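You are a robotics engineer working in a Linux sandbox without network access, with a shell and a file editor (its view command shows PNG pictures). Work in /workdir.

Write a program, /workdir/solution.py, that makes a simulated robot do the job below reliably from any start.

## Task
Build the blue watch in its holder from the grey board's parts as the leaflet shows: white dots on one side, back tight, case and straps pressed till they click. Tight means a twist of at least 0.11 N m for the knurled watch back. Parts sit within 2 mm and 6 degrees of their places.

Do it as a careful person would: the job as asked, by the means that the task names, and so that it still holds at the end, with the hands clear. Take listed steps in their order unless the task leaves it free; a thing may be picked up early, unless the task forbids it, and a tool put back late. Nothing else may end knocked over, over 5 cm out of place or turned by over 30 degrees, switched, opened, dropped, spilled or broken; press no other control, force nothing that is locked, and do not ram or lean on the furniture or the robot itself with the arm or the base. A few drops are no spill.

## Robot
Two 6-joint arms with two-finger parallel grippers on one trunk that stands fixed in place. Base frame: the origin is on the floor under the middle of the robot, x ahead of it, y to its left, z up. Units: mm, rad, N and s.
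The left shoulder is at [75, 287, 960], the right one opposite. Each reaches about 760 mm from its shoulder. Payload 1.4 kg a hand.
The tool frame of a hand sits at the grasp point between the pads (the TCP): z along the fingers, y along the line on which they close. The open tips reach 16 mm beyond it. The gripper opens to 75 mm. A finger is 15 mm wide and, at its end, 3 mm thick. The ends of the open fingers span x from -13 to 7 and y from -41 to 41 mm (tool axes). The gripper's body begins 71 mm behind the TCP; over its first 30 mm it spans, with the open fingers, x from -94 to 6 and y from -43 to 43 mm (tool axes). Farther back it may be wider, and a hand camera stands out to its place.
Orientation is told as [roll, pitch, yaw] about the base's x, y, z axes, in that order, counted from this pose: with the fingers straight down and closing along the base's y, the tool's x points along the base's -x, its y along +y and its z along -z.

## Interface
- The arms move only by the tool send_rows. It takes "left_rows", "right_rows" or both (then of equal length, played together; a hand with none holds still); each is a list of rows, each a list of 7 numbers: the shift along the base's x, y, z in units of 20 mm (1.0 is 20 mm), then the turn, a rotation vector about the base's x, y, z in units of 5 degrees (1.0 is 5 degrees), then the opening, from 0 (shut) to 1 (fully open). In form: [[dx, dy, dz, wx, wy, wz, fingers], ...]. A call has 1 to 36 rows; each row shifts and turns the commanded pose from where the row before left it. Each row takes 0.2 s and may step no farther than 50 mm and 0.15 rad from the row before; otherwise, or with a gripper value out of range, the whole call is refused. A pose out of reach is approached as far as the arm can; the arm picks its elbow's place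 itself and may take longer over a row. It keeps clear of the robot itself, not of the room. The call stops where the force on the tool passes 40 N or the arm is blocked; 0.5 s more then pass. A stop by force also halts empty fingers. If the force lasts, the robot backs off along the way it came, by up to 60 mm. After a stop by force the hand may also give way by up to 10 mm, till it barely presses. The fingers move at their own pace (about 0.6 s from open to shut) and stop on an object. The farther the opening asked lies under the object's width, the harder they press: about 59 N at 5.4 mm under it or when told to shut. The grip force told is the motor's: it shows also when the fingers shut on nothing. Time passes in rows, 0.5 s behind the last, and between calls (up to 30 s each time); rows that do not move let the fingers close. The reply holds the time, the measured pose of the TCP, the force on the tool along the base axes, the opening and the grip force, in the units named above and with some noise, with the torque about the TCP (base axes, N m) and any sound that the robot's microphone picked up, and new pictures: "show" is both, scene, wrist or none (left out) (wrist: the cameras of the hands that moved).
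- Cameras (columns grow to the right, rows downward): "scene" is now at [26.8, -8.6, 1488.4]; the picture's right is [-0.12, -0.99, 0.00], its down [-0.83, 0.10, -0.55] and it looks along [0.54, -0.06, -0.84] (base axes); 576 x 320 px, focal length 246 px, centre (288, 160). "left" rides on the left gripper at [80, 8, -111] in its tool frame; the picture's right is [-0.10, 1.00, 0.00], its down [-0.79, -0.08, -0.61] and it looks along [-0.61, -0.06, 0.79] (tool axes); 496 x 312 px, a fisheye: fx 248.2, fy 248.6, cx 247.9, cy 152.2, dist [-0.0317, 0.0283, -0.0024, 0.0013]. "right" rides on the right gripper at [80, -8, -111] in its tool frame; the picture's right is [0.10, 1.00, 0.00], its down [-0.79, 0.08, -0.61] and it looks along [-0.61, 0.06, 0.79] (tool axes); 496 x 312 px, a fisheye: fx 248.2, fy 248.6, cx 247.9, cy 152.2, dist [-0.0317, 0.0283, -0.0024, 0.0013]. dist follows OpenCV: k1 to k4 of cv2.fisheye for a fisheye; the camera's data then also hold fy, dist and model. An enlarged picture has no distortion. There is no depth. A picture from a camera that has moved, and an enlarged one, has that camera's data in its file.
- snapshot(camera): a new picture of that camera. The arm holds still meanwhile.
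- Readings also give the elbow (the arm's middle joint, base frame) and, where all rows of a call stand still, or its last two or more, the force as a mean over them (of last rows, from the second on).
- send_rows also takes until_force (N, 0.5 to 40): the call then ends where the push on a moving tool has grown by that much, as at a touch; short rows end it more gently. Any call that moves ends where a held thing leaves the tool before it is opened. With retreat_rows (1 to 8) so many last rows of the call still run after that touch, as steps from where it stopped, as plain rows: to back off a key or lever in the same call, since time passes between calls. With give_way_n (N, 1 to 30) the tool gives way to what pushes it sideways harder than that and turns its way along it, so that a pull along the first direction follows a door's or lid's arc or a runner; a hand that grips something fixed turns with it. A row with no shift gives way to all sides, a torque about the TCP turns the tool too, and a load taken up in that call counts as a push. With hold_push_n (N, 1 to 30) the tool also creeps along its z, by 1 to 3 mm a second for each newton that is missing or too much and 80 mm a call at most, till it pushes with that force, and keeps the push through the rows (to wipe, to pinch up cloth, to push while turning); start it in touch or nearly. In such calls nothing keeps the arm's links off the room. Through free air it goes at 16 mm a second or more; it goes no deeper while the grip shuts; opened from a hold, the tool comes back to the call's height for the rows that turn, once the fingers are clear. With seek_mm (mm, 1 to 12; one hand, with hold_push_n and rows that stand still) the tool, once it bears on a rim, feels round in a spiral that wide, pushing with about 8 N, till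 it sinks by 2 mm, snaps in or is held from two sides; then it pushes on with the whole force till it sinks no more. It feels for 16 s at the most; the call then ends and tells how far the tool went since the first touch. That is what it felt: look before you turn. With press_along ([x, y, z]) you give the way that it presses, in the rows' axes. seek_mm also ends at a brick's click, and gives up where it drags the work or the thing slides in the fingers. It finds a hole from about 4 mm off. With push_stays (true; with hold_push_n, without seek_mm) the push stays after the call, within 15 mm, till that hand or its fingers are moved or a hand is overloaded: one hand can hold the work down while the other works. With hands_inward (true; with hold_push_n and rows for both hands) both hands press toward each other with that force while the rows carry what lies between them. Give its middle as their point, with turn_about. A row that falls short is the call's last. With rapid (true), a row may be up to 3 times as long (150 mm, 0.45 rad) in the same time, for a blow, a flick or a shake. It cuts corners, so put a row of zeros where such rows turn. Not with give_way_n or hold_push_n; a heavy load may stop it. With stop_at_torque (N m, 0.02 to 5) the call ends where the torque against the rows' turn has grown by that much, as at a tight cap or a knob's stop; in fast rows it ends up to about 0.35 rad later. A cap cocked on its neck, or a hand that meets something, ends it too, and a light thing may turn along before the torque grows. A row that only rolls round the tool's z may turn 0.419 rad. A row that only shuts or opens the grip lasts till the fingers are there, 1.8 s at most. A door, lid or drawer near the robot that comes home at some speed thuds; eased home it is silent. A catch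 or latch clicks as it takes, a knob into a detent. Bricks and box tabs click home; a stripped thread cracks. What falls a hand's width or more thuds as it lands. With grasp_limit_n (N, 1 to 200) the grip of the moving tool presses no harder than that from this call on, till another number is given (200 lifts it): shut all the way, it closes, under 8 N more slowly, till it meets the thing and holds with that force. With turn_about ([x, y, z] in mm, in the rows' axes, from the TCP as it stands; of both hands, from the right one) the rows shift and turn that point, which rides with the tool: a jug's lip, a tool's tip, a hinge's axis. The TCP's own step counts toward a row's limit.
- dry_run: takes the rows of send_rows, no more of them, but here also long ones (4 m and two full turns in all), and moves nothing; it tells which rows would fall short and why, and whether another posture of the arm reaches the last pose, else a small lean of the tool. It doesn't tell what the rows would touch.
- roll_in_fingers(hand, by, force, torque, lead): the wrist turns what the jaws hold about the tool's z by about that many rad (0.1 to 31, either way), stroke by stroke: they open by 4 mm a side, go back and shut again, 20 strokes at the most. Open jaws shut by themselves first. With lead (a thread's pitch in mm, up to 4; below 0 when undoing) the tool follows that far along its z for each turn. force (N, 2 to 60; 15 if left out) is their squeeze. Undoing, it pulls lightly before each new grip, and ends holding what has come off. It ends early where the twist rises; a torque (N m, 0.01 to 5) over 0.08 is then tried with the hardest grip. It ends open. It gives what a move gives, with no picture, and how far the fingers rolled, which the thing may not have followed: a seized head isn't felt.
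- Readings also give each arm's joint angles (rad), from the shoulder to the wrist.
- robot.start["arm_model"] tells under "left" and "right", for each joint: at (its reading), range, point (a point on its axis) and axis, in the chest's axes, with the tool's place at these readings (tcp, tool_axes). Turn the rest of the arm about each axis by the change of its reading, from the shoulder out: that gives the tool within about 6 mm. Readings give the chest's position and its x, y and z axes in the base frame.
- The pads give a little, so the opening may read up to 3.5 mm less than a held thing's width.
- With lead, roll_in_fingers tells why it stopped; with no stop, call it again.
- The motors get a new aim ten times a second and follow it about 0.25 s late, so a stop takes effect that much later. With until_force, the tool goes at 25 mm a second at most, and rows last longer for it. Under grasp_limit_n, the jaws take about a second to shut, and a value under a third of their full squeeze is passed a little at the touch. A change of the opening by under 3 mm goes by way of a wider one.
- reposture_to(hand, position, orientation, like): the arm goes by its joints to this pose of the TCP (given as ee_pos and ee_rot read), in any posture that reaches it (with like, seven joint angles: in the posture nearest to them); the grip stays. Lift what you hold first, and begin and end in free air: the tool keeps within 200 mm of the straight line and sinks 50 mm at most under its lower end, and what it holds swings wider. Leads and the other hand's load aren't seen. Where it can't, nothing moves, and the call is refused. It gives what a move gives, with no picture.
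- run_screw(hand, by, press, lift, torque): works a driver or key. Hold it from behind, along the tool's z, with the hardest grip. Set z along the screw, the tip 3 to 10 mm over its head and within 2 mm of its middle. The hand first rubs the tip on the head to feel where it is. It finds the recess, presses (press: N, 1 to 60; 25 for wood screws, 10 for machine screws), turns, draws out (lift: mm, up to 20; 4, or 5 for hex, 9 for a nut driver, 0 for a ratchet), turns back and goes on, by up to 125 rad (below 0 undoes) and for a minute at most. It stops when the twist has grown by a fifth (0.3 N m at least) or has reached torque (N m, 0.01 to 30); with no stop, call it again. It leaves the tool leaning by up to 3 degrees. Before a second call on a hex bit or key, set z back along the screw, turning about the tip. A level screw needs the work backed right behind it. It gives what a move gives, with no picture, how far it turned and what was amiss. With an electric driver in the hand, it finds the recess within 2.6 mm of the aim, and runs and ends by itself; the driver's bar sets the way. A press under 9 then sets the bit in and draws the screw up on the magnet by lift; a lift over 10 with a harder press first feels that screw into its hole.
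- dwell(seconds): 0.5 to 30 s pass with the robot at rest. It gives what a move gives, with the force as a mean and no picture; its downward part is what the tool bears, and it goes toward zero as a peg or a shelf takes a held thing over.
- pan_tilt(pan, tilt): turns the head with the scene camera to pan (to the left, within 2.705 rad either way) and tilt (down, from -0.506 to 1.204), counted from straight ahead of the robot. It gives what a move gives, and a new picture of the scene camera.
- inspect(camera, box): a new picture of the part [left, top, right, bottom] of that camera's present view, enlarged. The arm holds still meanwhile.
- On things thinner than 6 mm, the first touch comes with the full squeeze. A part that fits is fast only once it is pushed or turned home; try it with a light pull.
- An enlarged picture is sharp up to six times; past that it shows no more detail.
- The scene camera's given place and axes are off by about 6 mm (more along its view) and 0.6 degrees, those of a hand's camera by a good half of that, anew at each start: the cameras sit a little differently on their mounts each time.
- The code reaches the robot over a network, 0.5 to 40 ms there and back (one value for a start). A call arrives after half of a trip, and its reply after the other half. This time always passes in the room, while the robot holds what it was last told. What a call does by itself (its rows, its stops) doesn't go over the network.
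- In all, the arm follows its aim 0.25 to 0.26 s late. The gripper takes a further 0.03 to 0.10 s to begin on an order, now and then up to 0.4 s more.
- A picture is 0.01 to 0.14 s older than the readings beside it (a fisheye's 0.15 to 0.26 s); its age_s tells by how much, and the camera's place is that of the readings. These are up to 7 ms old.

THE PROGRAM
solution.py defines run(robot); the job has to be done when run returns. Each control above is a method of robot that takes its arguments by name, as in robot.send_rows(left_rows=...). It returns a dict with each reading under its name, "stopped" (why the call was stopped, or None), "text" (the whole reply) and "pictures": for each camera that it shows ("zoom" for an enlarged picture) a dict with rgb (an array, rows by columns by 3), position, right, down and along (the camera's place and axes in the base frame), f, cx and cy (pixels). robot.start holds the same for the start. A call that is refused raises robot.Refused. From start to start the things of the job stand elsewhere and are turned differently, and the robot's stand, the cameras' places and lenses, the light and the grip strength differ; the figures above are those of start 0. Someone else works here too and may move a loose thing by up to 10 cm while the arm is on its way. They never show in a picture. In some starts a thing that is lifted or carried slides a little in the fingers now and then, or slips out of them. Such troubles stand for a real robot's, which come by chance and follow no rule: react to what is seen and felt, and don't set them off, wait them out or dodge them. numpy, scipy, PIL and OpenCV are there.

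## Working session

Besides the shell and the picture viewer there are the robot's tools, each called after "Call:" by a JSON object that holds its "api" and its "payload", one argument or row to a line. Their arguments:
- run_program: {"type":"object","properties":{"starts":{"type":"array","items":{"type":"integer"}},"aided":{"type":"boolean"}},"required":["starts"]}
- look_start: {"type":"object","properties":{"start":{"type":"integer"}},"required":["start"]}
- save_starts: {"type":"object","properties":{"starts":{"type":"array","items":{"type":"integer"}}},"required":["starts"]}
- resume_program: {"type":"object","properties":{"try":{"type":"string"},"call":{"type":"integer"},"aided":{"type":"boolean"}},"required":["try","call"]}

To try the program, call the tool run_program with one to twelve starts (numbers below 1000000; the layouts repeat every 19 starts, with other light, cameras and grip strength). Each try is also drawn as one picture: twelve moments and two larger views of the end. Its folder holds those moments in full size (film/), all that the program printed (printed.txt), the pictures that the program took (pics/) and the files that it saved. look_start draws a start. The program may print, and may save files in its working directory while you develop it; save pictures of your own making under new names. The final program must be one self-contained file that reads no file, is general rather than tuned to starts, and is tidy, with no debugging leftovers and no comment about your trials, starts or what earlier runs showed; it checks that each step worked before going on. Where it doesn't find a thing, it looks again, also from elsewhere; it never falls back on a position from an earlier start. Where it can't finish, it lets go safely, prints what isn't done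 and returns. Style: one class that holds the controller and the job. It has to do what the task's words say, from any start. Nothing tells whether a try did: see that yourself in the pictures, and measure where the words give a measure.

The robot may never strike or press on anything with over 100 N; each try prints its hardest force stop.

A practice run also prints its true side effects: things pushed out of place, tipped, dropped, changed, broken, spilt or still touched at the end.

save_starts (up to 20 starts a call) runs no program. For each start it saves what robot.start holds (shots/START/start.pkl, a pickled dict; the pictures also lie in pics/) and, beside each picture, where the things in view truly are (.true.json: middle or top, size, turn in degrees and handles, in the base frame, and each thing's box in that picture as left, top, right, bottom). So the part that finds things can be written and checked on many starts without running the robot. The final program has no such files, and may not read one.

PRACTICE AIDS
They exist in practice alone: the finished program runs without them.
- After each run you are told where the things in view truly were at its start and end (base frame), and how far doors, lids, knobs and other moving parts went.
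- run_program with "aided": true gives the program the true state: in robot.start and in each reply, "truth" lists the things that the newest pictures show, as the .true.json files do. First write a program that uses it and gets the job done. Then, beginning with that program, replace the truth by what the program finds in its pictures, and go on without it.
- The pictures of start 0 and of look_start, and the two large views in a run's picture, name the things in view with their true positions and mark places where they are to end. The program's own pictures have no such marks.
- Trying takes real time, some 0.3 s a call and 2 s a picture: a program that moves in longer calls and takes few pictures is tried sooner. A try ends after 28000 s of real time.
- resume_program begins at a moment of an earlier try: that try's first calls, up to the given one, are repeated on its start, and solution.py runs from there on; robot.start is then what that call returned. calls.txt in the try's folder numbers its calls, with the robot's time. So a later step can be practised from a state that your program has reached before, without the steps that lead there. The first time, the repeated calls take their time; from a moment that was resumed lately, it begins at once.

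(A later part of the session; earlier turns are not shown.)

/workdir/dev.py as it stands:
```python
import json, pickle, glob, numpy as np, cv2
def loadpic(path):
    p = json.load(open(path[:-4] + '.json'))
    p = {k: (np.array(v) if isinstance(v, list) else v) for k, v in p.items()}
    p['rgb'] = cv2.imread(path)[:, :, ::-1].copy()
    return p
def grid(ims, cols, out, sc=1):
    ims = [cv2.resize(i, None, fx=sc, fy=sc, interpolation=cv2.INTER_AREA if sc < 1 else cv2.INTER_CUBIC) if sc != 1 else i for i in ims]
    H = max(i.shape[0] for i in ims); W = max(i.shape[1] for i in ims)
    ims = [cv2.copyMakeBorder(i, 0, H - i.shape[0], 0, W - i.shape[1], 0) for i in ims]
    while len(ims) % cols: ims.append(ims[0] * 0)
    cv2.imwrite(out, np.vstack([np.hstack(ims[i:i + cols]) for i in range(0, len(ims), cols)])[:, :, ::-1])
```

```bash
cd /workdir && sed -n 420,700p src/d_job.py
```

```text
        """For each set of points, the least distance to the things."""
        least = np.full(points.shape[:-2], np.inf)
        for thing, where in self.things(without):
            local = apply(inv(where), points)
            near = (np.maximum(thing.low - local, local - thing.high).max(-1) < 30).any(-1)
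            least[near] = np.minimum(least[near], distance(thing.solids, local[near]).min(-1))
        return least

    def crowding(self, name, tools):
        """A cost for how near the open hand comes to other things on its way down to each pose."""
        points = apply(tools, hand_points(PARTS[name].width + SPARE)) + (0, 0, 3)
        return (30 * ramp(self.clearance(points, (name,)), 2, -3) + 2 * ramp(self.clearance(points + (0, 0, 8), (name,)), 9, 2)
                + 10 * ramp(self.clearance(points[:, -len(HAND_BODY):], ()), 25, 0))

    def grasps(self, hand, name):
        """The ways in which a hand can hold a part, as poses of the tool on it, and their costs."""
        spec = PARTS[name]
        if hand == 'right':
            ways = lattice(spec.turns, range(-35, 26, 5))
            return np.array([grasp(name, spec.middle, *way) for way in ways]), (ways[:, 1] / 20) ** 2
        square = -90 - yaw_of(spec.seat)
        ways = lattice([square] if SHAPES[name].turns else spec.turns, range(0, -26, -5))
        at_seat = self.seat(name) @ np.array([grasp(name, spec.grip, square, lean) for _, lean in ways])
        return np.array([grasp(name, spec.grip, *way) for way in ways]), (ways[:, 1] / 20) ** 2 + self.strain(hand, at_seat)

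    def relays(self, name):
        """Free poses for a part on the table, and what it costs to get it from each into the left hand."""
        rows = lattice(self.edge + np.array([22, 30, 45, 65, 90]), [self.places['board'][1, 3] - 210, *spread(180, 20)],
                       range(0, 360, 15))
        spots = np.array([pose((x, y, TABLE), yaw) for x, y, yaw in rows]) @ pose((0, -PARTS[name].middle, 0))
        outline = apply(spots, thinned(SHAPES[name].edges[:, :3], 80))
        room, brink = self.clearance(outline, (name,)), outline[..., 0].min(-1) - self.edge
        free = (room > 11) & (brink > 0)
        spots, cost = spots[free], (4 * ramp(room, 30, 11) ** 2 + 4 * ramp(brink, 20, 0) ** 2)[free]
        tools, grasp_cost = self.grasps('left', name)
        direct = cost + (grasp_cost + self.strain('left', spots[:, None] @ tools)).min(1)
        tools, grasp_cost = self.grasps('right', name)
        strain = self.strain('right', spots[:, None] @ tools)
        regrasped = cost + 8 + (grasp_cost + strain + (strain + direct[:, None]).min(0)).min(1)
        return spots, np.minimum(np.minimum(direct, regrasped), cost + 60)

    def plan(self, hand, name):
        """The best grasp on a part where it lies, and its cost."""
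        tools, cost = self.grasps(hand, name)
        cost = cost + self.strain(hand, self.places[name] @ tools) + self.crowding(name, self.places[name] @ tools)
        if hand == 'right' and cost.min() < np.inf:
            tools, cost = tools[cost < np.inf], cost[cost < np.inf]
            spots, onward = self.relays(name)
            cost += (onward[:, None] + self.strain(hand, spots[:, None] @ tools)).min(0)
        return tools[cost.argmin()], cost.min()

    # ---- handling

    def take(self, hand, name):
        """Grips a lying part and lifts it."""
        self.openings[hand] = PARTS[name].width + SPARE
        for height, reach in ((45, 25), (14, 8)):
            tool, cost = self.plan(hand, name)
            if cost == np.inf:
                raise RuntimeError(f'the {hand} hand cannot get at the {name}')
            self.travel(hand, raised(self.places[name] @ tool, height))
            self.see(hand, name, reach)
        goal = self.places[name] @ tool
        self.settle(hand, raised(goal, 4), 1.2, 2)
        self.settle(hand, goal, 1.0, 0.8)
        self.set_fingers(hand, 0.0)
        if abs(self.reply[hand + '_width'] - PARTS[name].width + 1.5) > 3:
            self.set_fingers(hand, PARTS[name].width + SPARE)
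            raise RuntimeError(f'the {hand} hand missed the {name}')
        where = inv(self.tool(hand)) @ self.places.pop(name)
        centred = pose((0, -where[1, 3], 0)) @ where
        if not SHAPES[name].turns:
            centred = centred @ pose(yaw=yaw_of(inv(centred) @ DOWN) + 90)
        self.held = SimpleNamespace(hand=hand, name=name, pose=centred)
        self.rise(hand, CARRY_HEIGHT)

    def let_go(self):
        hand, name, where = self.held.hand, self.held.name, self.tool(self.held.hand) @ self.held.pose
        self.held = None
        self.set_fingers(hand, PARTS[name].width + SPARE - 2)
        return where

    def put_down(self):
        """Sets the held part on the table, feeling for it, and takes the hand out of the way."""
        hand, name = self.held.hand, self.held.name
        spots, cost = self.relays(name)
        tools = spots @ inv(self.held.pose)
        spot = spots[(cost + self.strain(hand, tools) + self.crowding(name, tools)).argmin()]
        self.travel(hand, raised(spot, 30) @ inv(self.held.pose))
        self.see_held(self.hand_view(hand, (self.tool(hand) @ self.held.pose)[:3, 3], SHAPES[name].size))
        self.settle(hand, raised(spot, 12) @ inv(self.held.pose), 2, 3)
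        for _ in range(8):
            before = self.tool(hand)
            self.move(hand, raised(before, -5), pace=3, still=1)
            if before[2, 3] - self.tool(hand)[2, 3] < 2 and self.push(hand) > TOUCH / 2:
                break
        self.move(hand, raised(self.tool(hand), max(self.push(hand), 0)), still=1)
        where = self.let_go()
        self.places[name] = pose((*where[:2, 3], TABLE), yaw_of(where))
        self.park(hand)

    def fetch(self, name):
        """Gets a part into the left hand, by way of the right one where that is needed."""
        if name not in self.places:
            raise RuntimeError(f'the {name} is not to be seen')
        for _ in range(3):
            cost = self.plan('left', name)[1]
            if cost < 12 or cost < self.plan('right', name)[1] + 8:
                break
            self.park('left')
            self.take('right', name)
            self.put_down()
        self.take('left', name)

    # ---- building

    def drop_in(self, name):
        """Brings the held part to rest just over what guides it into its seat, and lets it go."""
        spec = PARTS[name]
        degrees = np.array([2.3, 2.3, 1.8 if SHAPES[name].turns else 10])
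        self.travel('left', raised(self.seat(name), spec.entry + 14) @ inv(self.held.pose))
        self.see_watch(name, 15)
        height = spec.entry + 2.3
        for count in range(14):
            limits = (0.8 * spec.play, 1.3, degrees) if count else (1.2, 1.5, 0.8)
            goal = raised(self.seat(name), height) @ inv(self.held.pose)
            if not self.settle('left', goal, *limits, self.held.pose[:3, 3], tries=12):
                height += 0.4
            self.see_watch(name, 5)
            miss = difference(self.tool('left') @ self.held.pose, self.seat(name))
            if norm(miss[:2]) < spec.play + 0.02 * count and miss[2] < height + 2.2 and norm(np.degrees(miss[3:]) / degrees) < 1.1:
                self.let_go()
                self.built.append(name)
                self.clicked = False
                return
        raise RuntimeError(f'the {name} does not come to rest over its seat')

    def examine(self, name):
        """Looks from two sides at a part that was put in, and tells its pose and whether that is its seat."""
        thing, proud, views = SHAPES[name], PARTS[name].proud, []
        self.rise('left', CARRY_HEIGHT)
        self.openings['left'] = 65.0
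        for yaw, back in ((-20, 35), (-90, 0)):
            over = self.places['holder'] @ pose(PARTS[name].seat[:3, 3] * (1, 0.5, 0) + (0, 0, 62), yaw)
            self.travel('left', over @ pose((-back, 0, 0), pitch=-5) @ DOWN)
            views.append(self.see_watch(name, 12))
        seat = self.seat(name)
        others = self.hiding(seat, name)
        seated, score = search(views, thing, [seat, raised(seat, proud)], 1.5, (1, 1, 1, 1, 1, 2), others, 1)
        guesses = [seat @ pose((0, 0, z), 0, pitch, roll) for z in (2, 5, 8) for pitch in spread(8, 8) for roll in spread(8, 8)]
        where, score = better((seated, score + 0.03), search(views, thing, guesses, 8, (2, 2, 2, 4, 4, 4), others))
        if score < 1.15:
            self.built.remove(name)
            raise RuntimeError(f'the {name} is not to be seen in the holder')
        miss = difference(where, seat)
        right = norm(miss[:2]) < 1.9 and miss[2] < proud + 1.2 and norm(miss[3:5]) < 0.06 and abs(miss[5]) < 0.09
        if right and name == 'case':
            self.case_shift = inv(self.places['holder']) @ pose((*where[:2, 3], seat[2, 3]), yaw_of(where)) @ inv(PARTS[name].seat)
        return where, right

    def press(self, name, height, force):
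        """Presses with the fingertips on a part that stands so high over its seat, up to a force or a click."""
        top, self.openings['left'] = PARTS[name].press
        tools, cost = self.grasps('left', name)
        tool = raised(tools[cost.argmin()], top + height - PARTS[name].tips)
        self.travel('left', raised(self.seat(name) @ tool, 9))
        for _ in range(2):
            self.see_watch(name, 8)
            self.settle('left', self.seat(name) @ tool, 0.6, 2, above=4)
        for _ in range(28):
            if self.clicked or self.push('left') > force:
                break
            self.turn_shoulder(0.008)

    def nudge(self, name, where):
        """Frees a part that is stuck askew in the case: presses it lightly and rubs it toward its low side."""
        downhill = where[:2, 2]
        self.press(name, where[2, 3] - self.seat(name)[2, 3] + 10 * norm(downhill), TOUCH)
        self.move('left', pose((*7 * downhill / norm(downhill), 0)) @ self.tool('left'), pace=2)

    def screw(self):
        """Turns the back till the twist has risen to what is asked twice running, with a new aim in between."""
        stops = 0
        for count in range(12):
            tool = pose((0, 0, 3.4), -90) @ DOWN @ pose((0, 0, -16))
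            self.openings['left'] = PARTS['back'].width + SPARE
            if not count:
                self.travel('left', raised(self.seat('back') @ tool, 10))
            self.settle('left', raised(self.seat('back') @ tool, 4), 2, 3)
            self.see_watch('back', 8)
            self.settle('left', self.seat('back') @ tool, 0.6, 0.8, 0.8)
            self.call('roll_in_fingers', hand='left', by=3.0, force=15, torque=TWIST, lead=PITCH)
            stops = stops + 1 if 'torque' in str(self.reply['stopped']) else 0
            if stops == 2:
                return
        raise RuntimeError('the back does not get tight')

    def mount(self, name):
        """Does one step of the leaflet, going on from where an earlier attempt at it ended."""
        kind = PARTS[name].kind
        for _ in range(6):
            if name not in self.built:
                self.fetch(name)
                self.drop_in(name)
            if kind == 'clicks' and self.clicked:
                return
            where, right = self.examine(name)
            if right and kind == 'clicks':
                self.press(name, PARTS[name].proud, HARDEST_PRESS)
                self.ease_off()
            elif right:
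                return self.screw() if kind == 'screws' else None
            elif kind == 'sunk' and norm((where - self.seat(name))[:2, 3]) < 6:
                self.nudge(name, where)
                self.ease_off()
            else:
                self.built.remove(name)
                self.places[name] = where
        raise RuntimeError(f'the {name} does not go home')

    def take_stock(self):
        """Frees the hands, and finds the things and the arms' true poses anew."""
        self.survey()
        if self.held:
            self.put_down()
        for hand in HANDS:
            self.calibrate(hand)
        self.spot_on_rests()
        for name in PARTS:
            if name not in self.built and name not in self.places:
                self.spot(name)

    def withdraw(self):
        """Puts down what is still held and takes both hands away."""
        for _ in range(3):
            try:
                if self.held:
                    self.put_down()
                for hand in HANDS:
                    self.park(hand)
                return
            except (RuntimeError, self.robot.Refused) as mishap:
                print(f'While withdrawing, {mishap}.')

    def build(self):
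        todo = list(PARTS)
        for _ in range(10):
            try:
                self.take_stock()
                while todo:
                    self.mount(todo[0])
                    todo.pop(0)
                break
            except (RuntimeError, self.robot.Refused) as mishap:
                print(f'Looking again, since {mishap}.')
        self.withdraw()
        print(f'Not done: {", ".join(todo)}.' if todo else 'The watch is built.')


def run(robot):
    WatchBuilder(robot).build()
```

```bash
cd /workdir && cat hooks.py x0.py x7.py xl.py d.sh; cat t8.py t9.py
```

```text
# ============ dev hooks
import pickle, os, time, sys, traceback, builtins
np.set_printoptions(suppress=True, linewidth=200, precision=2)
LOG = open('dev.txt', 'w'); NPIC = [0]; TRUTH = {}; DEEP = True
def log(*a): builtins.print(*a, file=LOG, flush=True)
def print(*a): builtins.print(*a); log('PRINT', *a)
def fmt(M): return f'{M[:3, 3].round(2)} rpy{Rotation.from_matrix(M[:3, :3]).as_euler("xyz", degrees=True).round(1)}'
def draw(view, thing, where, others, col=(0, 255, 0)):
    if not hasattr(view, 'im'): view.im = np.clip(255 * (view.image / 255.)**.8, 0, 255).astype('u1'); NPIC[0] += 1; view.n = NPIC[0]; view.rec = []
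    e = thing.edges[unhidden(view, thing, where, thing.edges[:, :3], others)]
    uv = project(view, apply(inv(view.camera) @ where, e[:, :3]))
    for u in uv[in_picture(view, uv)]: cv2.circle(view.im, tuple(np.round(u * 16).astype(int)), 6, col, -1, cv2.LINE_AA, 4)
    os.makedirs('v', exist_ok=True); cv2.imwrite(f'v/{view.n:03}.jpg', view.im[:, :, ::-1], [1, 92])
NAMES = {id(v): k for k, v in SHAPES.items()}
_search = search
def search(views, thing, guesses, reach, doubt, others=(), tries=3):
    t = time.time(); where, score = _search(views, thing, guesses, reach, doubt, others, tries); t = time.time() - t
    for view in views:
        draw(view, thing, where, others, (0, 255, 0) if NAMES.get(id(thing)) not in ('holder', 'board') else (255, 0, 255))
        view.rec.append(dict(name=NAMES.get(id(thing)), where=where, camera=view.camera.copy(), guesses=guesses, reach=reach, doubt=doubt, tries=tries, score=score, others=[(NAMES.get(id(o)), w) for o, w in others]))
        pickle.dump(dict(image=view.image.astype('u1'), f=view.f, centre=view.centre, clear=view.clear, rec=view.rec), open(f'v/{view.n:03}.pkl', 'wb'))
    log(f'   {[v.n for v in views]} search {NAMES.get(id(thing))} n={len(guesses)} r={reach} score {score:.2f} {fmt(where)} moved {(where - guesses[len(guesses) // 2])[:3, 3].round(2)} {t:.1f}s')
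    return where, score
_finger_shift = finger_shift
def finger_shift(*a): r = _finger_shift(*a); log('   fingers', r[0], round(r[1], 2)); return r
class Spy:
    def __init__(s, robot): s.r = robot; s.start = robot.start; s.Refused = robot.Refused; s.n = 0
    def __getattr__(s, k):
        def f(**kw):
            o = getattr(s.r, k)(**kw); s.n += 1
            for t in o.get('truth') or []:
                if isinstance(t, dict): TRUTH[t['name']] = (s.n, t.get('centre'), t.get('yaw'), t.get('tilt'))
            snd = {a: b for a, b in o.items() if not a.startswith(('left_', 'right_', 'chest', 'head pan', 'left joints', 'right joints')) and a not in ('stopped', 'text', 't', 'pictures', 'truth')}
            if k in ('inspect', 'snapshot') and 'heard' not in o: return o
            snd = {a[:40]: str(b)[:90] for a, b in snd.items()}
            if o.get('stopped') or snd or k not in ('send_rows', 'inspect', 'pan_tilt'): log(f'  call {s.n} {k} t={o.get("t")}', 'stopped:', str(o.get('stopped'))[:120], snd, o.get('left_wrist_force'))
            return o
        return f
TN = {'holder': 'watch holder', 'board': 'watch kit board', 'bezel': 'orange bezel', 'case': 'blue watch case', 'display': 'round display board', 'ring': 'yellow retaining ring', 'back': 'knurled watch back', 'buckle strap': 'buckle strap', 'holed strap': 'holed strap'}
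def traced(name):
    f = getattr(WatchBuilder, name)
    def g(self, *a, **k):
        n0 = self.robot.n
        if name not in ('settle', 'see_watch', 'let_go', 'plan'): log(f'{name}', *[x for x in a if isinstance(x, (str, int, float))], f'@call {n0} t={self.reply["t"]}')
        if name == 'let_go': t0 = self.tool(self.held.hand); hand = self.held.hand; log('  release', fmt(t0 @ self.held.pose), 'F', self.push(hand))
        r = f(self, *a, **k)
        if name == 'let_go': log('  moved in release', (difference(self.tool(hand), t0) * [1, 1, 1, 57, 57, 57]).round(1))
        if name == 'see_watch': log('  seen', rel(self, a[0]) if self.held else '', 'case', fmt(self.case_shift))
        if name == 'settle' and a[2] < 1.6 and self.robot.n > n0: at = pose(a[5] if len(a) > 5 else (0, 0, 16)); log(f'  settle {r} in {self.robot.n - n0}: miss {difference(a[1] @ at, self.tool(a[0]) @ at) * [1, 1, 1, 57, 57, 57]} F {self.push(a[0])}')
        if name == 'take': log('  held', fmt(self.held.pose), 'w', self.reply[self.held.hand + '_width'], self.reply[self.held.hand + '_grasp_force'], 'tool', fmt(self.tool(self.held.hand) @ DOWN), 'true', TRUTH.get(TN[a[1]]))
        if name == 'calibrate': log('  offsets', np.degrees(self.offsets[a[0]]), 'mount', self.mounts[a[0]][:3, 3])
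        if name == 'plan': log('  plan', a[0], round(r[1], 1))
        if name == 'examine': log('  RESULT', r[1], (difference(r[0], self.seat(a[0])) * [1, 1, 1, 57, 57, 57]).round(1), 'true', TRUTH.get(TN[a[0]]))
        if name in ('press', 'nudge'):
            if DEEP: self.send('left', [np.zeros(6)] * 2); self.see_watch(a[0], 8)
            log('  clicked', self.clicked, 'F', self.reply['left_wrist_force'], 'tip', fmt(inv(self.seat(a[0])) @ self.tool('left') @ pose((.6, 0, 16)) @ DOWN))
        return r
    setattr(WatchBuilder, name, g)
for n in 'survey spot calibrate take put_down drop_in examine nudge see_watch settle let_go press screw withdraw plan'.split(): traced(n)
def rel(b, name):
    d = difference(b.tool('left') @ b.held.pose, b.seat(name)); return d * [1, 1, 1, 57.3, 57.3, 57.3]
def shot(b, tag, cam='left', centre=None, radius=45):
    c = b.places['holder'][:3, 3] + (0, 0, 20) if centre is None else centre
    v = b.scene_view(c, 96) if cam == 'scene' else b.hand_view(cam, c, radius)
    NPIC[0] += 1; os.makedirs('v', exist_ok=True); v.n = NPIC[0]; v.im = np.clip(255 * (v.image / 255.)**.7, 0, 255).astype('u1'); v.rec = [dict(name='holder', where=b.places['holder'], camera=v.camera.copy())]
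    cv2.imwrite(f'v/{v.n:03}.jpg', v.im[:, :, ::-1], [1, 92]); pickle.dump(dict(image=v.image.astype('u1'), f=v.f, centre=v.centre, clear=v.clear, rec=v.rec), open(f'v/{v.n:03}.pkl', 'wb')); log(f'   [{v.n}] shot {tag}')
    return v
def views(b, tag, far=False):
    c = b.places['holder'][:3, 3] + (0, 0, 22); b.openings['left'] = 75.
    for yaw, lean, back, up in ((-90, 0, 0, 40), (-90, -30, 25, 50), (-10, -20, 15, 45), (60, -20, 15, 45), (60, 10, 0, 40)):
        b.travel('left', pose(c - back * pose(yaw=yaw)[:3, 0] + (0, 0, up), yaw, lean) @ DOWN); b.send('left', [np.zeros(6)] * 2)
        v = shot(b, tag, radius=105 if far else 55); b.register('left', 'holder', v, 12, 2.5)
_follow = WatchBuilder.follow; JL = open('joints.txt', 'w')
def follow(self, hand, path, *a, **k):
    q = self.joints(hand); r0 = np.delete(self.reply[hand + '_joint angles'], 2); _follow(self, hand, path, *a, **k); r1 = np.delete(self.reply[hand + '_joint angles'], 2)
    builtins.print(self.robot.n, hand[0], *(f'{x * 1000:.1f}' for x in np.r_[path[-1] - q, (r1 - r0) * ([-1, 1, 1, 1, 1, 1] if hand == 'left' else [1, 1, 1, 1, -1, -1])]), *self.reply[hand + '_wrist_force'], *self.reply[hand + '_ee_pos'], file=JL, flush=True)
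WatchBuilder.follow = follow
def run(robot):
    WatchBuilder(Spy(robot)).build()

def run(robot):
    b = WatchBuilder(Spy(robot)); b.take_stock()
    for n in PARTS: b.mount(n)
    views(b, 'straps', True)
    tool = b.seat('back') @ pose((0, 0, 3.4), -90) @ DOWN @ pose((0, 0, -16))
    for tq in (.15, .2, .3, .45, .7, 1.0):
        b.openings['left'] = 53.; b.travel('left', raised(tool, 6)); b.see_watch('back', 8); b.settle('left', tool, .6, .8, .8); log('TORQUE', tq, TRUTH.get(TN['back']), TRUTH.get(TN['case']))
        b.call('roll_in_fingers', hand='left', by=2.0, force=15, torque=tq, lead=PITCH)
        if 'heard' in b.reply or not b.reply['stopped']: break
    b.rise('left', CARRY_HEIGHT); b.see_watch('back', 8); log('END', TRUTH.get(TN['back']), TRUTH.get(TN['case']))
    b.withdraw()
def views(b, tag, far=False):
    c = b.places['holder'][:3, 3] + (0, 0, 22); b.openings['left'] = 75.
    for yaw, lean, back, up in ((-90, 0, 0, 30), (-90, -30, 25, 50), (-10, -20, 15, 45), (60, -20, 15, 45), (60, 10, 0, 35)):
        b.travel('left', pose(c - back * pose(yaw=yaw)[:3, 0] + (0, 0, up), yaw, lean) @ DOWN); b.send('left', [np.zeros(6)] * 2)
        v = shot(b, tag, radius=105 if far else 55); b.register('left', 'holder', v, 12, 2.5)
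def place(b, name, floor, tries=((0, 0),)):
    b.travel('left', raised(b.seat(name), PARTS[name].entry + 14) @ inv(b.held.pose)); b.see_both(8)
    for aside in tries:
        b.aim(name, aside); n = b.robot.n
        lead = b.let_down(b.seat(name)[2, 3] + floor); log('down', rel(b, name), lead, b.robot.n - n)
        if b.see_both(4)[2] < max(floor, 0) + 1.8: break
        b.move('left', raised(b.tool('left'), 16))
    return lead
def leave(b, name, lead):
    b.follow('left', [b.joints('left') - np.eye(6)[1] * max(lead + .008, 0)]); t = b.tool('left')
    b.built[name] = PARTS[name].seat; b.let_go(); log('  moved in release', difference(b.tool('left'), t) * [1, 1, 1, 57, 57, 57]); shot(b, name + ' released'); b.rise('left', 850)
def touch(b, lean):
    H = b.places['holder']; b.openings['left'] = 45.
    b.travel('left', H @ pose((0, 70, 10.3 + 8), -90, lean) @ DOWN @ pose((0, 0, -16)))
    def tips(): return apply(inv(H) @ b.tool('left'), on_fingers(FINGER_SECTIONS[0], 45).reshape(-1, 3))[:, 2].min() - 10.3
    b.register('left', 'holder', b.hand_view('left', H[:3, 3] + (0, 60, 10), 100), 6, 0); o = []
    for i in range(9):
        b.follow('left', [b.joints('left') + np.eye(6)[1] * .006]); o.append((round(tips(), 1), b.reply['left_wrist_force'][2]))
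    b.register('left', 'holder', b.hand_view('left', H[:3, 3] + (0, 60, 10), 100), 6, 0); log('touch', lean, np.array(o).T, tips()); b.move('left', raised(b.tool('left'), 20))
#!/bin/bash
# d.sh [pattern-to-drop] : newest run's log, short
r=$(ls -d runs/*/ | tail -1); echo $r; grep -vE "${1:-search|shot}" $r/dev.txt | cut -c1-${2:-260}
from bun import *
from scipy.optimize import least_squares
def reading(rep,hand):
    side, angles = 1 if hand == 'right' else -1, np.delete(rep[hand + '_joint angles'], 2)
    tool = forward(hand, (angles - (0, 0, 0, 0, np.pi / 2, 0)) * (side, 1, 1, 1, -side, -side)); tool[:3, 3] = rep[hand + '_ee_pos']; return tool
def data(run,hand='left',name='holder'):
    st=pickle.load(open(f'shots/{run.split("start")[1]}/start.pkl','rb')); M0=inv(reading(st,hand))@camera_pose(st['pictures'][hand])
    js=[json.load(open(f)) for f in sorted(glob.glob(f'runs/{run}/pics/*zoom.json'))]; out=[]; k=0
    for f in sorted(glob.glob(f'runs/{run}/v/*.pkl')):
        d=pickle.load(open(f,'rb')); r=[r for r in d['rec'] if r['name']==name and 'score' in r]
        if d['image'].shape[0]!=496: continue
        while not (abs(js[k]['f']-d['f'])<.11 and abs(js[k]['cx']-d['centre'][0]-.5)<.11 and abs(js[k]['cy']-d['centre'][1]-.5)<.11): k+=1
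        if r: out.append((camera_pose(js[k])@inv(M0), inv(r[-1]['where'])@r[-1]['camera'], int(f[-7:-4])))
        k+=1
    return M0,out
if __name__=='__main__':
  for run,mt in (('031_start1',(78.85,6.93,-107.98)),('030_start2',(77.19,9.82,-105.71)),('028_start2',(77.35,9.84,-105.99))):
    M0,D=data(run); M0[:3,3]=mt; H0=pose((410,160,781.7))
    def model(kind,x,T):
        q=inverse('left',T)[0]
        if 'J' in kind: q=q+x[9:15]*.01
        if 'S' in kind:
            a2=np.sin(q[1]); a4=np.sin(q[1]+q[2]-.241); a5=np.sin(q[1]+q[2]+q[3]-np.pi)
            q=q+.01*np.array([0,x[15]*(a2+.5*a4-.8),x[16]*(a4-.9),x[17]*a5,x[18]*q[4],0])
        if 'G' in kind: q=q+.01*x[25:31]*(q-np.array([0,.8,1.5,.8,0,0]))
        t=forward('left',q)
        if 'T' in kind: t=t@from_twist(np.r_[x[19:22],x[22:25]*.01])
        return t@M0@from_twist(np.r_[0,0,0,x[6:9]*.01])
    for kind in ('J','T','JT','JS','JG','JSTG'):
        def res(x,full=True):
            H=H0@from_twist(np.r_[x[:3],x[3:6]*.01]); TC=inv(M0)@pose((0,0,16))
            r=np.array([difference(H@C@TC,model(kind,x,T)@TC)*[1,1,1,200,200,200] for T,C,n in D])
            return np.r_[r.ravel(),x[:6]/[1,1,1,.1,.1,.5],x[6:9]/.7,x[9:]/20] if full else r
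        s=least_squares(res,np.zeros(31)); r=res(s.x,False); x=s.x
        print(run,len(D),kind,'rms',np.sqrt((r**2).mean(0)).round(2),'H',x[:3].round(1),'cam',(x[6:9]*.573).round(1),*[f'{k}{(x[a:b]*f).round(1)}' for k,a,b,f in (('J',9,15,.573),('S',15,19,.573),('T',19,22,1),('T',22,25,.573),('G',25,31,1)) if k in kind])
from t8 import *
def Rz(q): return pose(yaw=np.degrees(q[0]))[:3,:3]
for run,mt,H in (('031_start1',(78.85,6.93,-107.98),pose((405.82,154.84,781.7),.5)),('030_start2',(77.19,9.82,-105.71),pose((409.86,158.29,781.4),-.1)),('028_start2',(77.35,9.84,-105.99),pose((409.86,158.29,781.4),-.1))):
  M0,D=data(run); M0[:3,3]=mt
  Q=[inverse('left',T)[0] for T,C,n in D]; X=[H@C@inv(M0) for T,C,n in D]
  def wrist(q,x):
      o=np.zeros(6)
      for k in range(4):
          t=forward('left',q+o); J=np.array([difference(forward('left',q+o+s),t)[3:]*1000 for s in np.eye(6)[3:]/1000]).T; o[3:]+=np.linalg.solve(J,difference(x,t)[3:])
      return o
  for kind in ('J','H','H7','H7az','H67az','half'):
    E=[]
    for i in range(len(D)):
      o=inverse('left',X[i])[0]-Q[i]; w=wrist(Q[i],X[i]); m={'H':np.zeros(6),'H67az':np.r_[0,0,0,0,1,1]}.get(kind,np.eye(6)[5])
      d=X[i][:3,3]-forward('left',Q[i]+w*m)[:3,3]
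      for j in range(len(D)):
        if np.abs(Q[i]-Q[j]).max()<.3: continue
        if kind=='J': p=forward('left',Q[j]+o)
        else:
            p=forward('left',Q[j]+w); p[:3,3]=forward('left',Q[j]+w*m)[:3,3]+(Rz(Q[j])@Rz(Q[i]).T@d if 'az' in kind else d)
            if kind=='half': p[:3,3]=(p[:3,3]+forward('left',Q[j]+o)[:3,3])/2
        E.append(difference(X[j],p)*[1,1,1,57,57,57])
    E=np.array(E); print(run,kind,np.sqrt((E**2).mean(0)).round(1),np.abs(E).max(0).round(1))
```

```bash
cd /workdir
python3 t9.py; ls runs | tail -5; cat bun.py | head -30; cat devv.py | head -60
```

```text
031_start1 J [2.4 2.5 4.4 1.2 1.2 0.5] [ 6.1  7.6 14.5  3.2  2.8  1.5]
031_start1 H [5.2 3.1 3.6 1.2 0.8 0.5] [9.6 8.8 7.9 3.2 1.7 1.7]
031_start1 H7 [1.8 2.6 3.6 1.2 0.8 0.5] [4.6 7.3 8.  3.2 1.7 1.7]
031_start1 H7az [2.7 4.  3.6 1.2 0.8 0.5] [ 7.1 11.1  8.   3.2  1.7  1.7]
031_start1 H67az [2.7 4.  3.8 1.2 0.8 0.5] [ 7.1 11.1 10.   3.2  1.7  1.7]
031_start1 half [1.7 2.5 3.8 1.2 0.8 0.5] [ 4.5  6.9 11.3  3.2  1.7  1.7]
030_start2 J [2.1 2.2 1.7 0.4 1.2 0.4] [4.4 6.2 4.8 1.  2.4 1.1]
030_start2 H [1.9 2.  2.6 0.4 1.1 0.4] [3.5 6.  4.2 1.1 2.2 1.1]
030_start2 H7 [1.8 2.1 2.6 0.4 1.1 0.4] [3.5 6.  4.2 1.1 2.2 1.1]
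030_start2 H7az [1.6 2.3 2.6 0.4 1.1 0.4] [3.2 6.4 4.2 1.1 2.2 1.1]
030_start2 H67az [1.7 2.2 1.2 0.4 1.1 0.4] [3.4 6.3 2.8 1.1 2.2 1.1]
030_start2 half [1.9 2.1 2.  0.4 1.1 0.4] [3.8 6.1 3.8 1.1 2.2 1.1]
028_start2 J [1.9 2.4 1.9 0.4 0.8 0.2] [7.  8.3 8.7 0.9 2.  0.7]
028_start2 H [1.9 2.3 2.6 0.4 0.7 0.2] [6.2 7.5 8.6 1.  1.8 0.6]
028_start2 H7 [1.8 2.2 2.6 0.4 0.7 0.2] [6.3 7.5 8.6 1.  1.8 0.6]
028_start2 H7az [1.7 2.4 2.6 0.4 0.7 0.2] [6.7 7.7 8.6 1.  1.8 0.6]
028_start2 H67az [1.8 2.3 1.7 0.4 0.7 0.2] [6.7 7.6 8.4 1.  1.8 0.6]
028_start2 half [1.8 2.3 2.  0.4 0.7 0.2] [6.6 7.9 8.6 1.  1.8 0.6]
028_start2
029_start2
030_start2
031_start1
032_start1
from vz import *
def bundle(obs, build, P, free, poses, priors, windows=(1.0, .6, .4, .3, .3), verbose=True):
    """obs: list of (view, camkey, [(name, posekey)]); build(P)->{name: solids}; priors[key]= 6 sds (0 fixed)"""
    keys = list(poses); n = 6 * len(keys) + len(free); tot = np.zeros(n)
    sd = np.concatenate([np.maximum(np.array(priors.get(k, [50] * 6), float), 1e-5) * ([1] * 3 + [np.pi / 180] * 3) for k in keys] + [np.full(len(free), 1.5)])
    def edges(P, step=.7): return {k: (s, np.vstack([edge_points(x, step) for x in s])) for k, s in build(P).items()}
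    for win in windows:
        for it in range(2):
            E = edges(P); dE = []
            for f in free:
                for h in (1e-4, -1e-4):
                    e = edges({**P, f: P[f] + h})
                    if all(len(e[k][1]) == len(E[k][1]) for k in E): break
                dE.append({k: (e[k][1] - E[k][1])[:, :3] / h for k in E})
            J, R, W, T = [], [], [], []
            for view, ck, items in obs:
                view.camera = poses[ck]
                for name, pk in items:
                    th = SimpleNamespace(solids=E[name][0]); where = poses[pk]
                    oth = [(SimpleNamespace(solids=E[a][0]), poses[b]) for a, b in items if a != name]
                    e = E[name][1]; idx = np.where(unhidden(view, th, where, e[:, :3], oth))[0]
                    tc = inv(view.camera) @ where; px, nm = edge_pixels(view, tc, e[idx]); ok = in_picture(view, px); idx, px, nm = idx[ok], px[ok], nm[ok]
                    if len(idx) < 5: continue
                    ppm = pixels_per_mm(view, where); w = max(2, int(win * ppm)); miss, st = nearest_edges(view, px, nm, w); pts = e[idx, :3]
                    sl = np.stack([((project(view, apply(tc, pts + s)) - px) * nm).sum(1) * 100 for s in np.eye(3) / 100], 1)
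                    j = np.zeros((len(idx), n)); a = 6 * keys.index(pk); j[:, a:a + 6] = np.c_[sl, np.cross(pts, sl)]
                    sc = sl @ tc[:3, :3].T; a = 6 * keys.index(ck); j[:, a:a + 6] = -np.c_[sc, np.cross(apply(tc, pts), sc)]
                    for i, d in enumerate(dE): j[:, 6 * len(keys) + i] = (sl * d[name][idx]).sum(1)
                    J.append(j); R.append(miss); W.append(st); T.append(np.full(len(idx), max(.35 * w, .7)))
            J, R, W, T = np.vstack(J), np.concatenate(R), np.concatenate(W), np.concatenate(T); x = np.zeros(n)
"""dev helpers for the real program's vision"""
import os; os.environ['OMP_NUM_THREADS'] = '1'; os.environ['OPENBLAS_NUM_THREADS'] = '1'
import pickle, json, glob, time, sys
exec(''.join(open(f'/workdir/src/{n}.py').read() for n in ('a_geometry', 'b_shapes', 'c_vision')))
from dev import grid
np.set_printoptions(suppress=True, linewidth=200, precision=2)
def overlay(view, items, im=None, others=(), col=(0, 255, 0), gamma=.8):
    if im is None: im = np.clip(255 * (view.image / 255.)**gamma, 0, 255).astype('u1')
    for thing, where in items:
        e = thing.edges[unhidden(view, thing, where, thing.edges[:, :3], others)]
        uv = project(view, apply(inv(view.camera) @ where, e[:, :3]))
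        for u in uv[in_picture(view, uv)]: cv2.circle(im, tuple(np.round(u * 16).astype(int)), 6, col, -1, cv2.LINE_AA, 4)
    return im
TN = {'holder': 'watch holder', 'board': 'watch kit board', 'leaflet': 'watch leaflet', 'bezel': 'orange bezel', 'case': 'blue watch case', 'display': 'round display board',
      'ring': 'yellow retaining ring', 'back': 'knurled watch back', 'buckle strap': 'buckle strap', 'holed strap': 'holed strap'}
```

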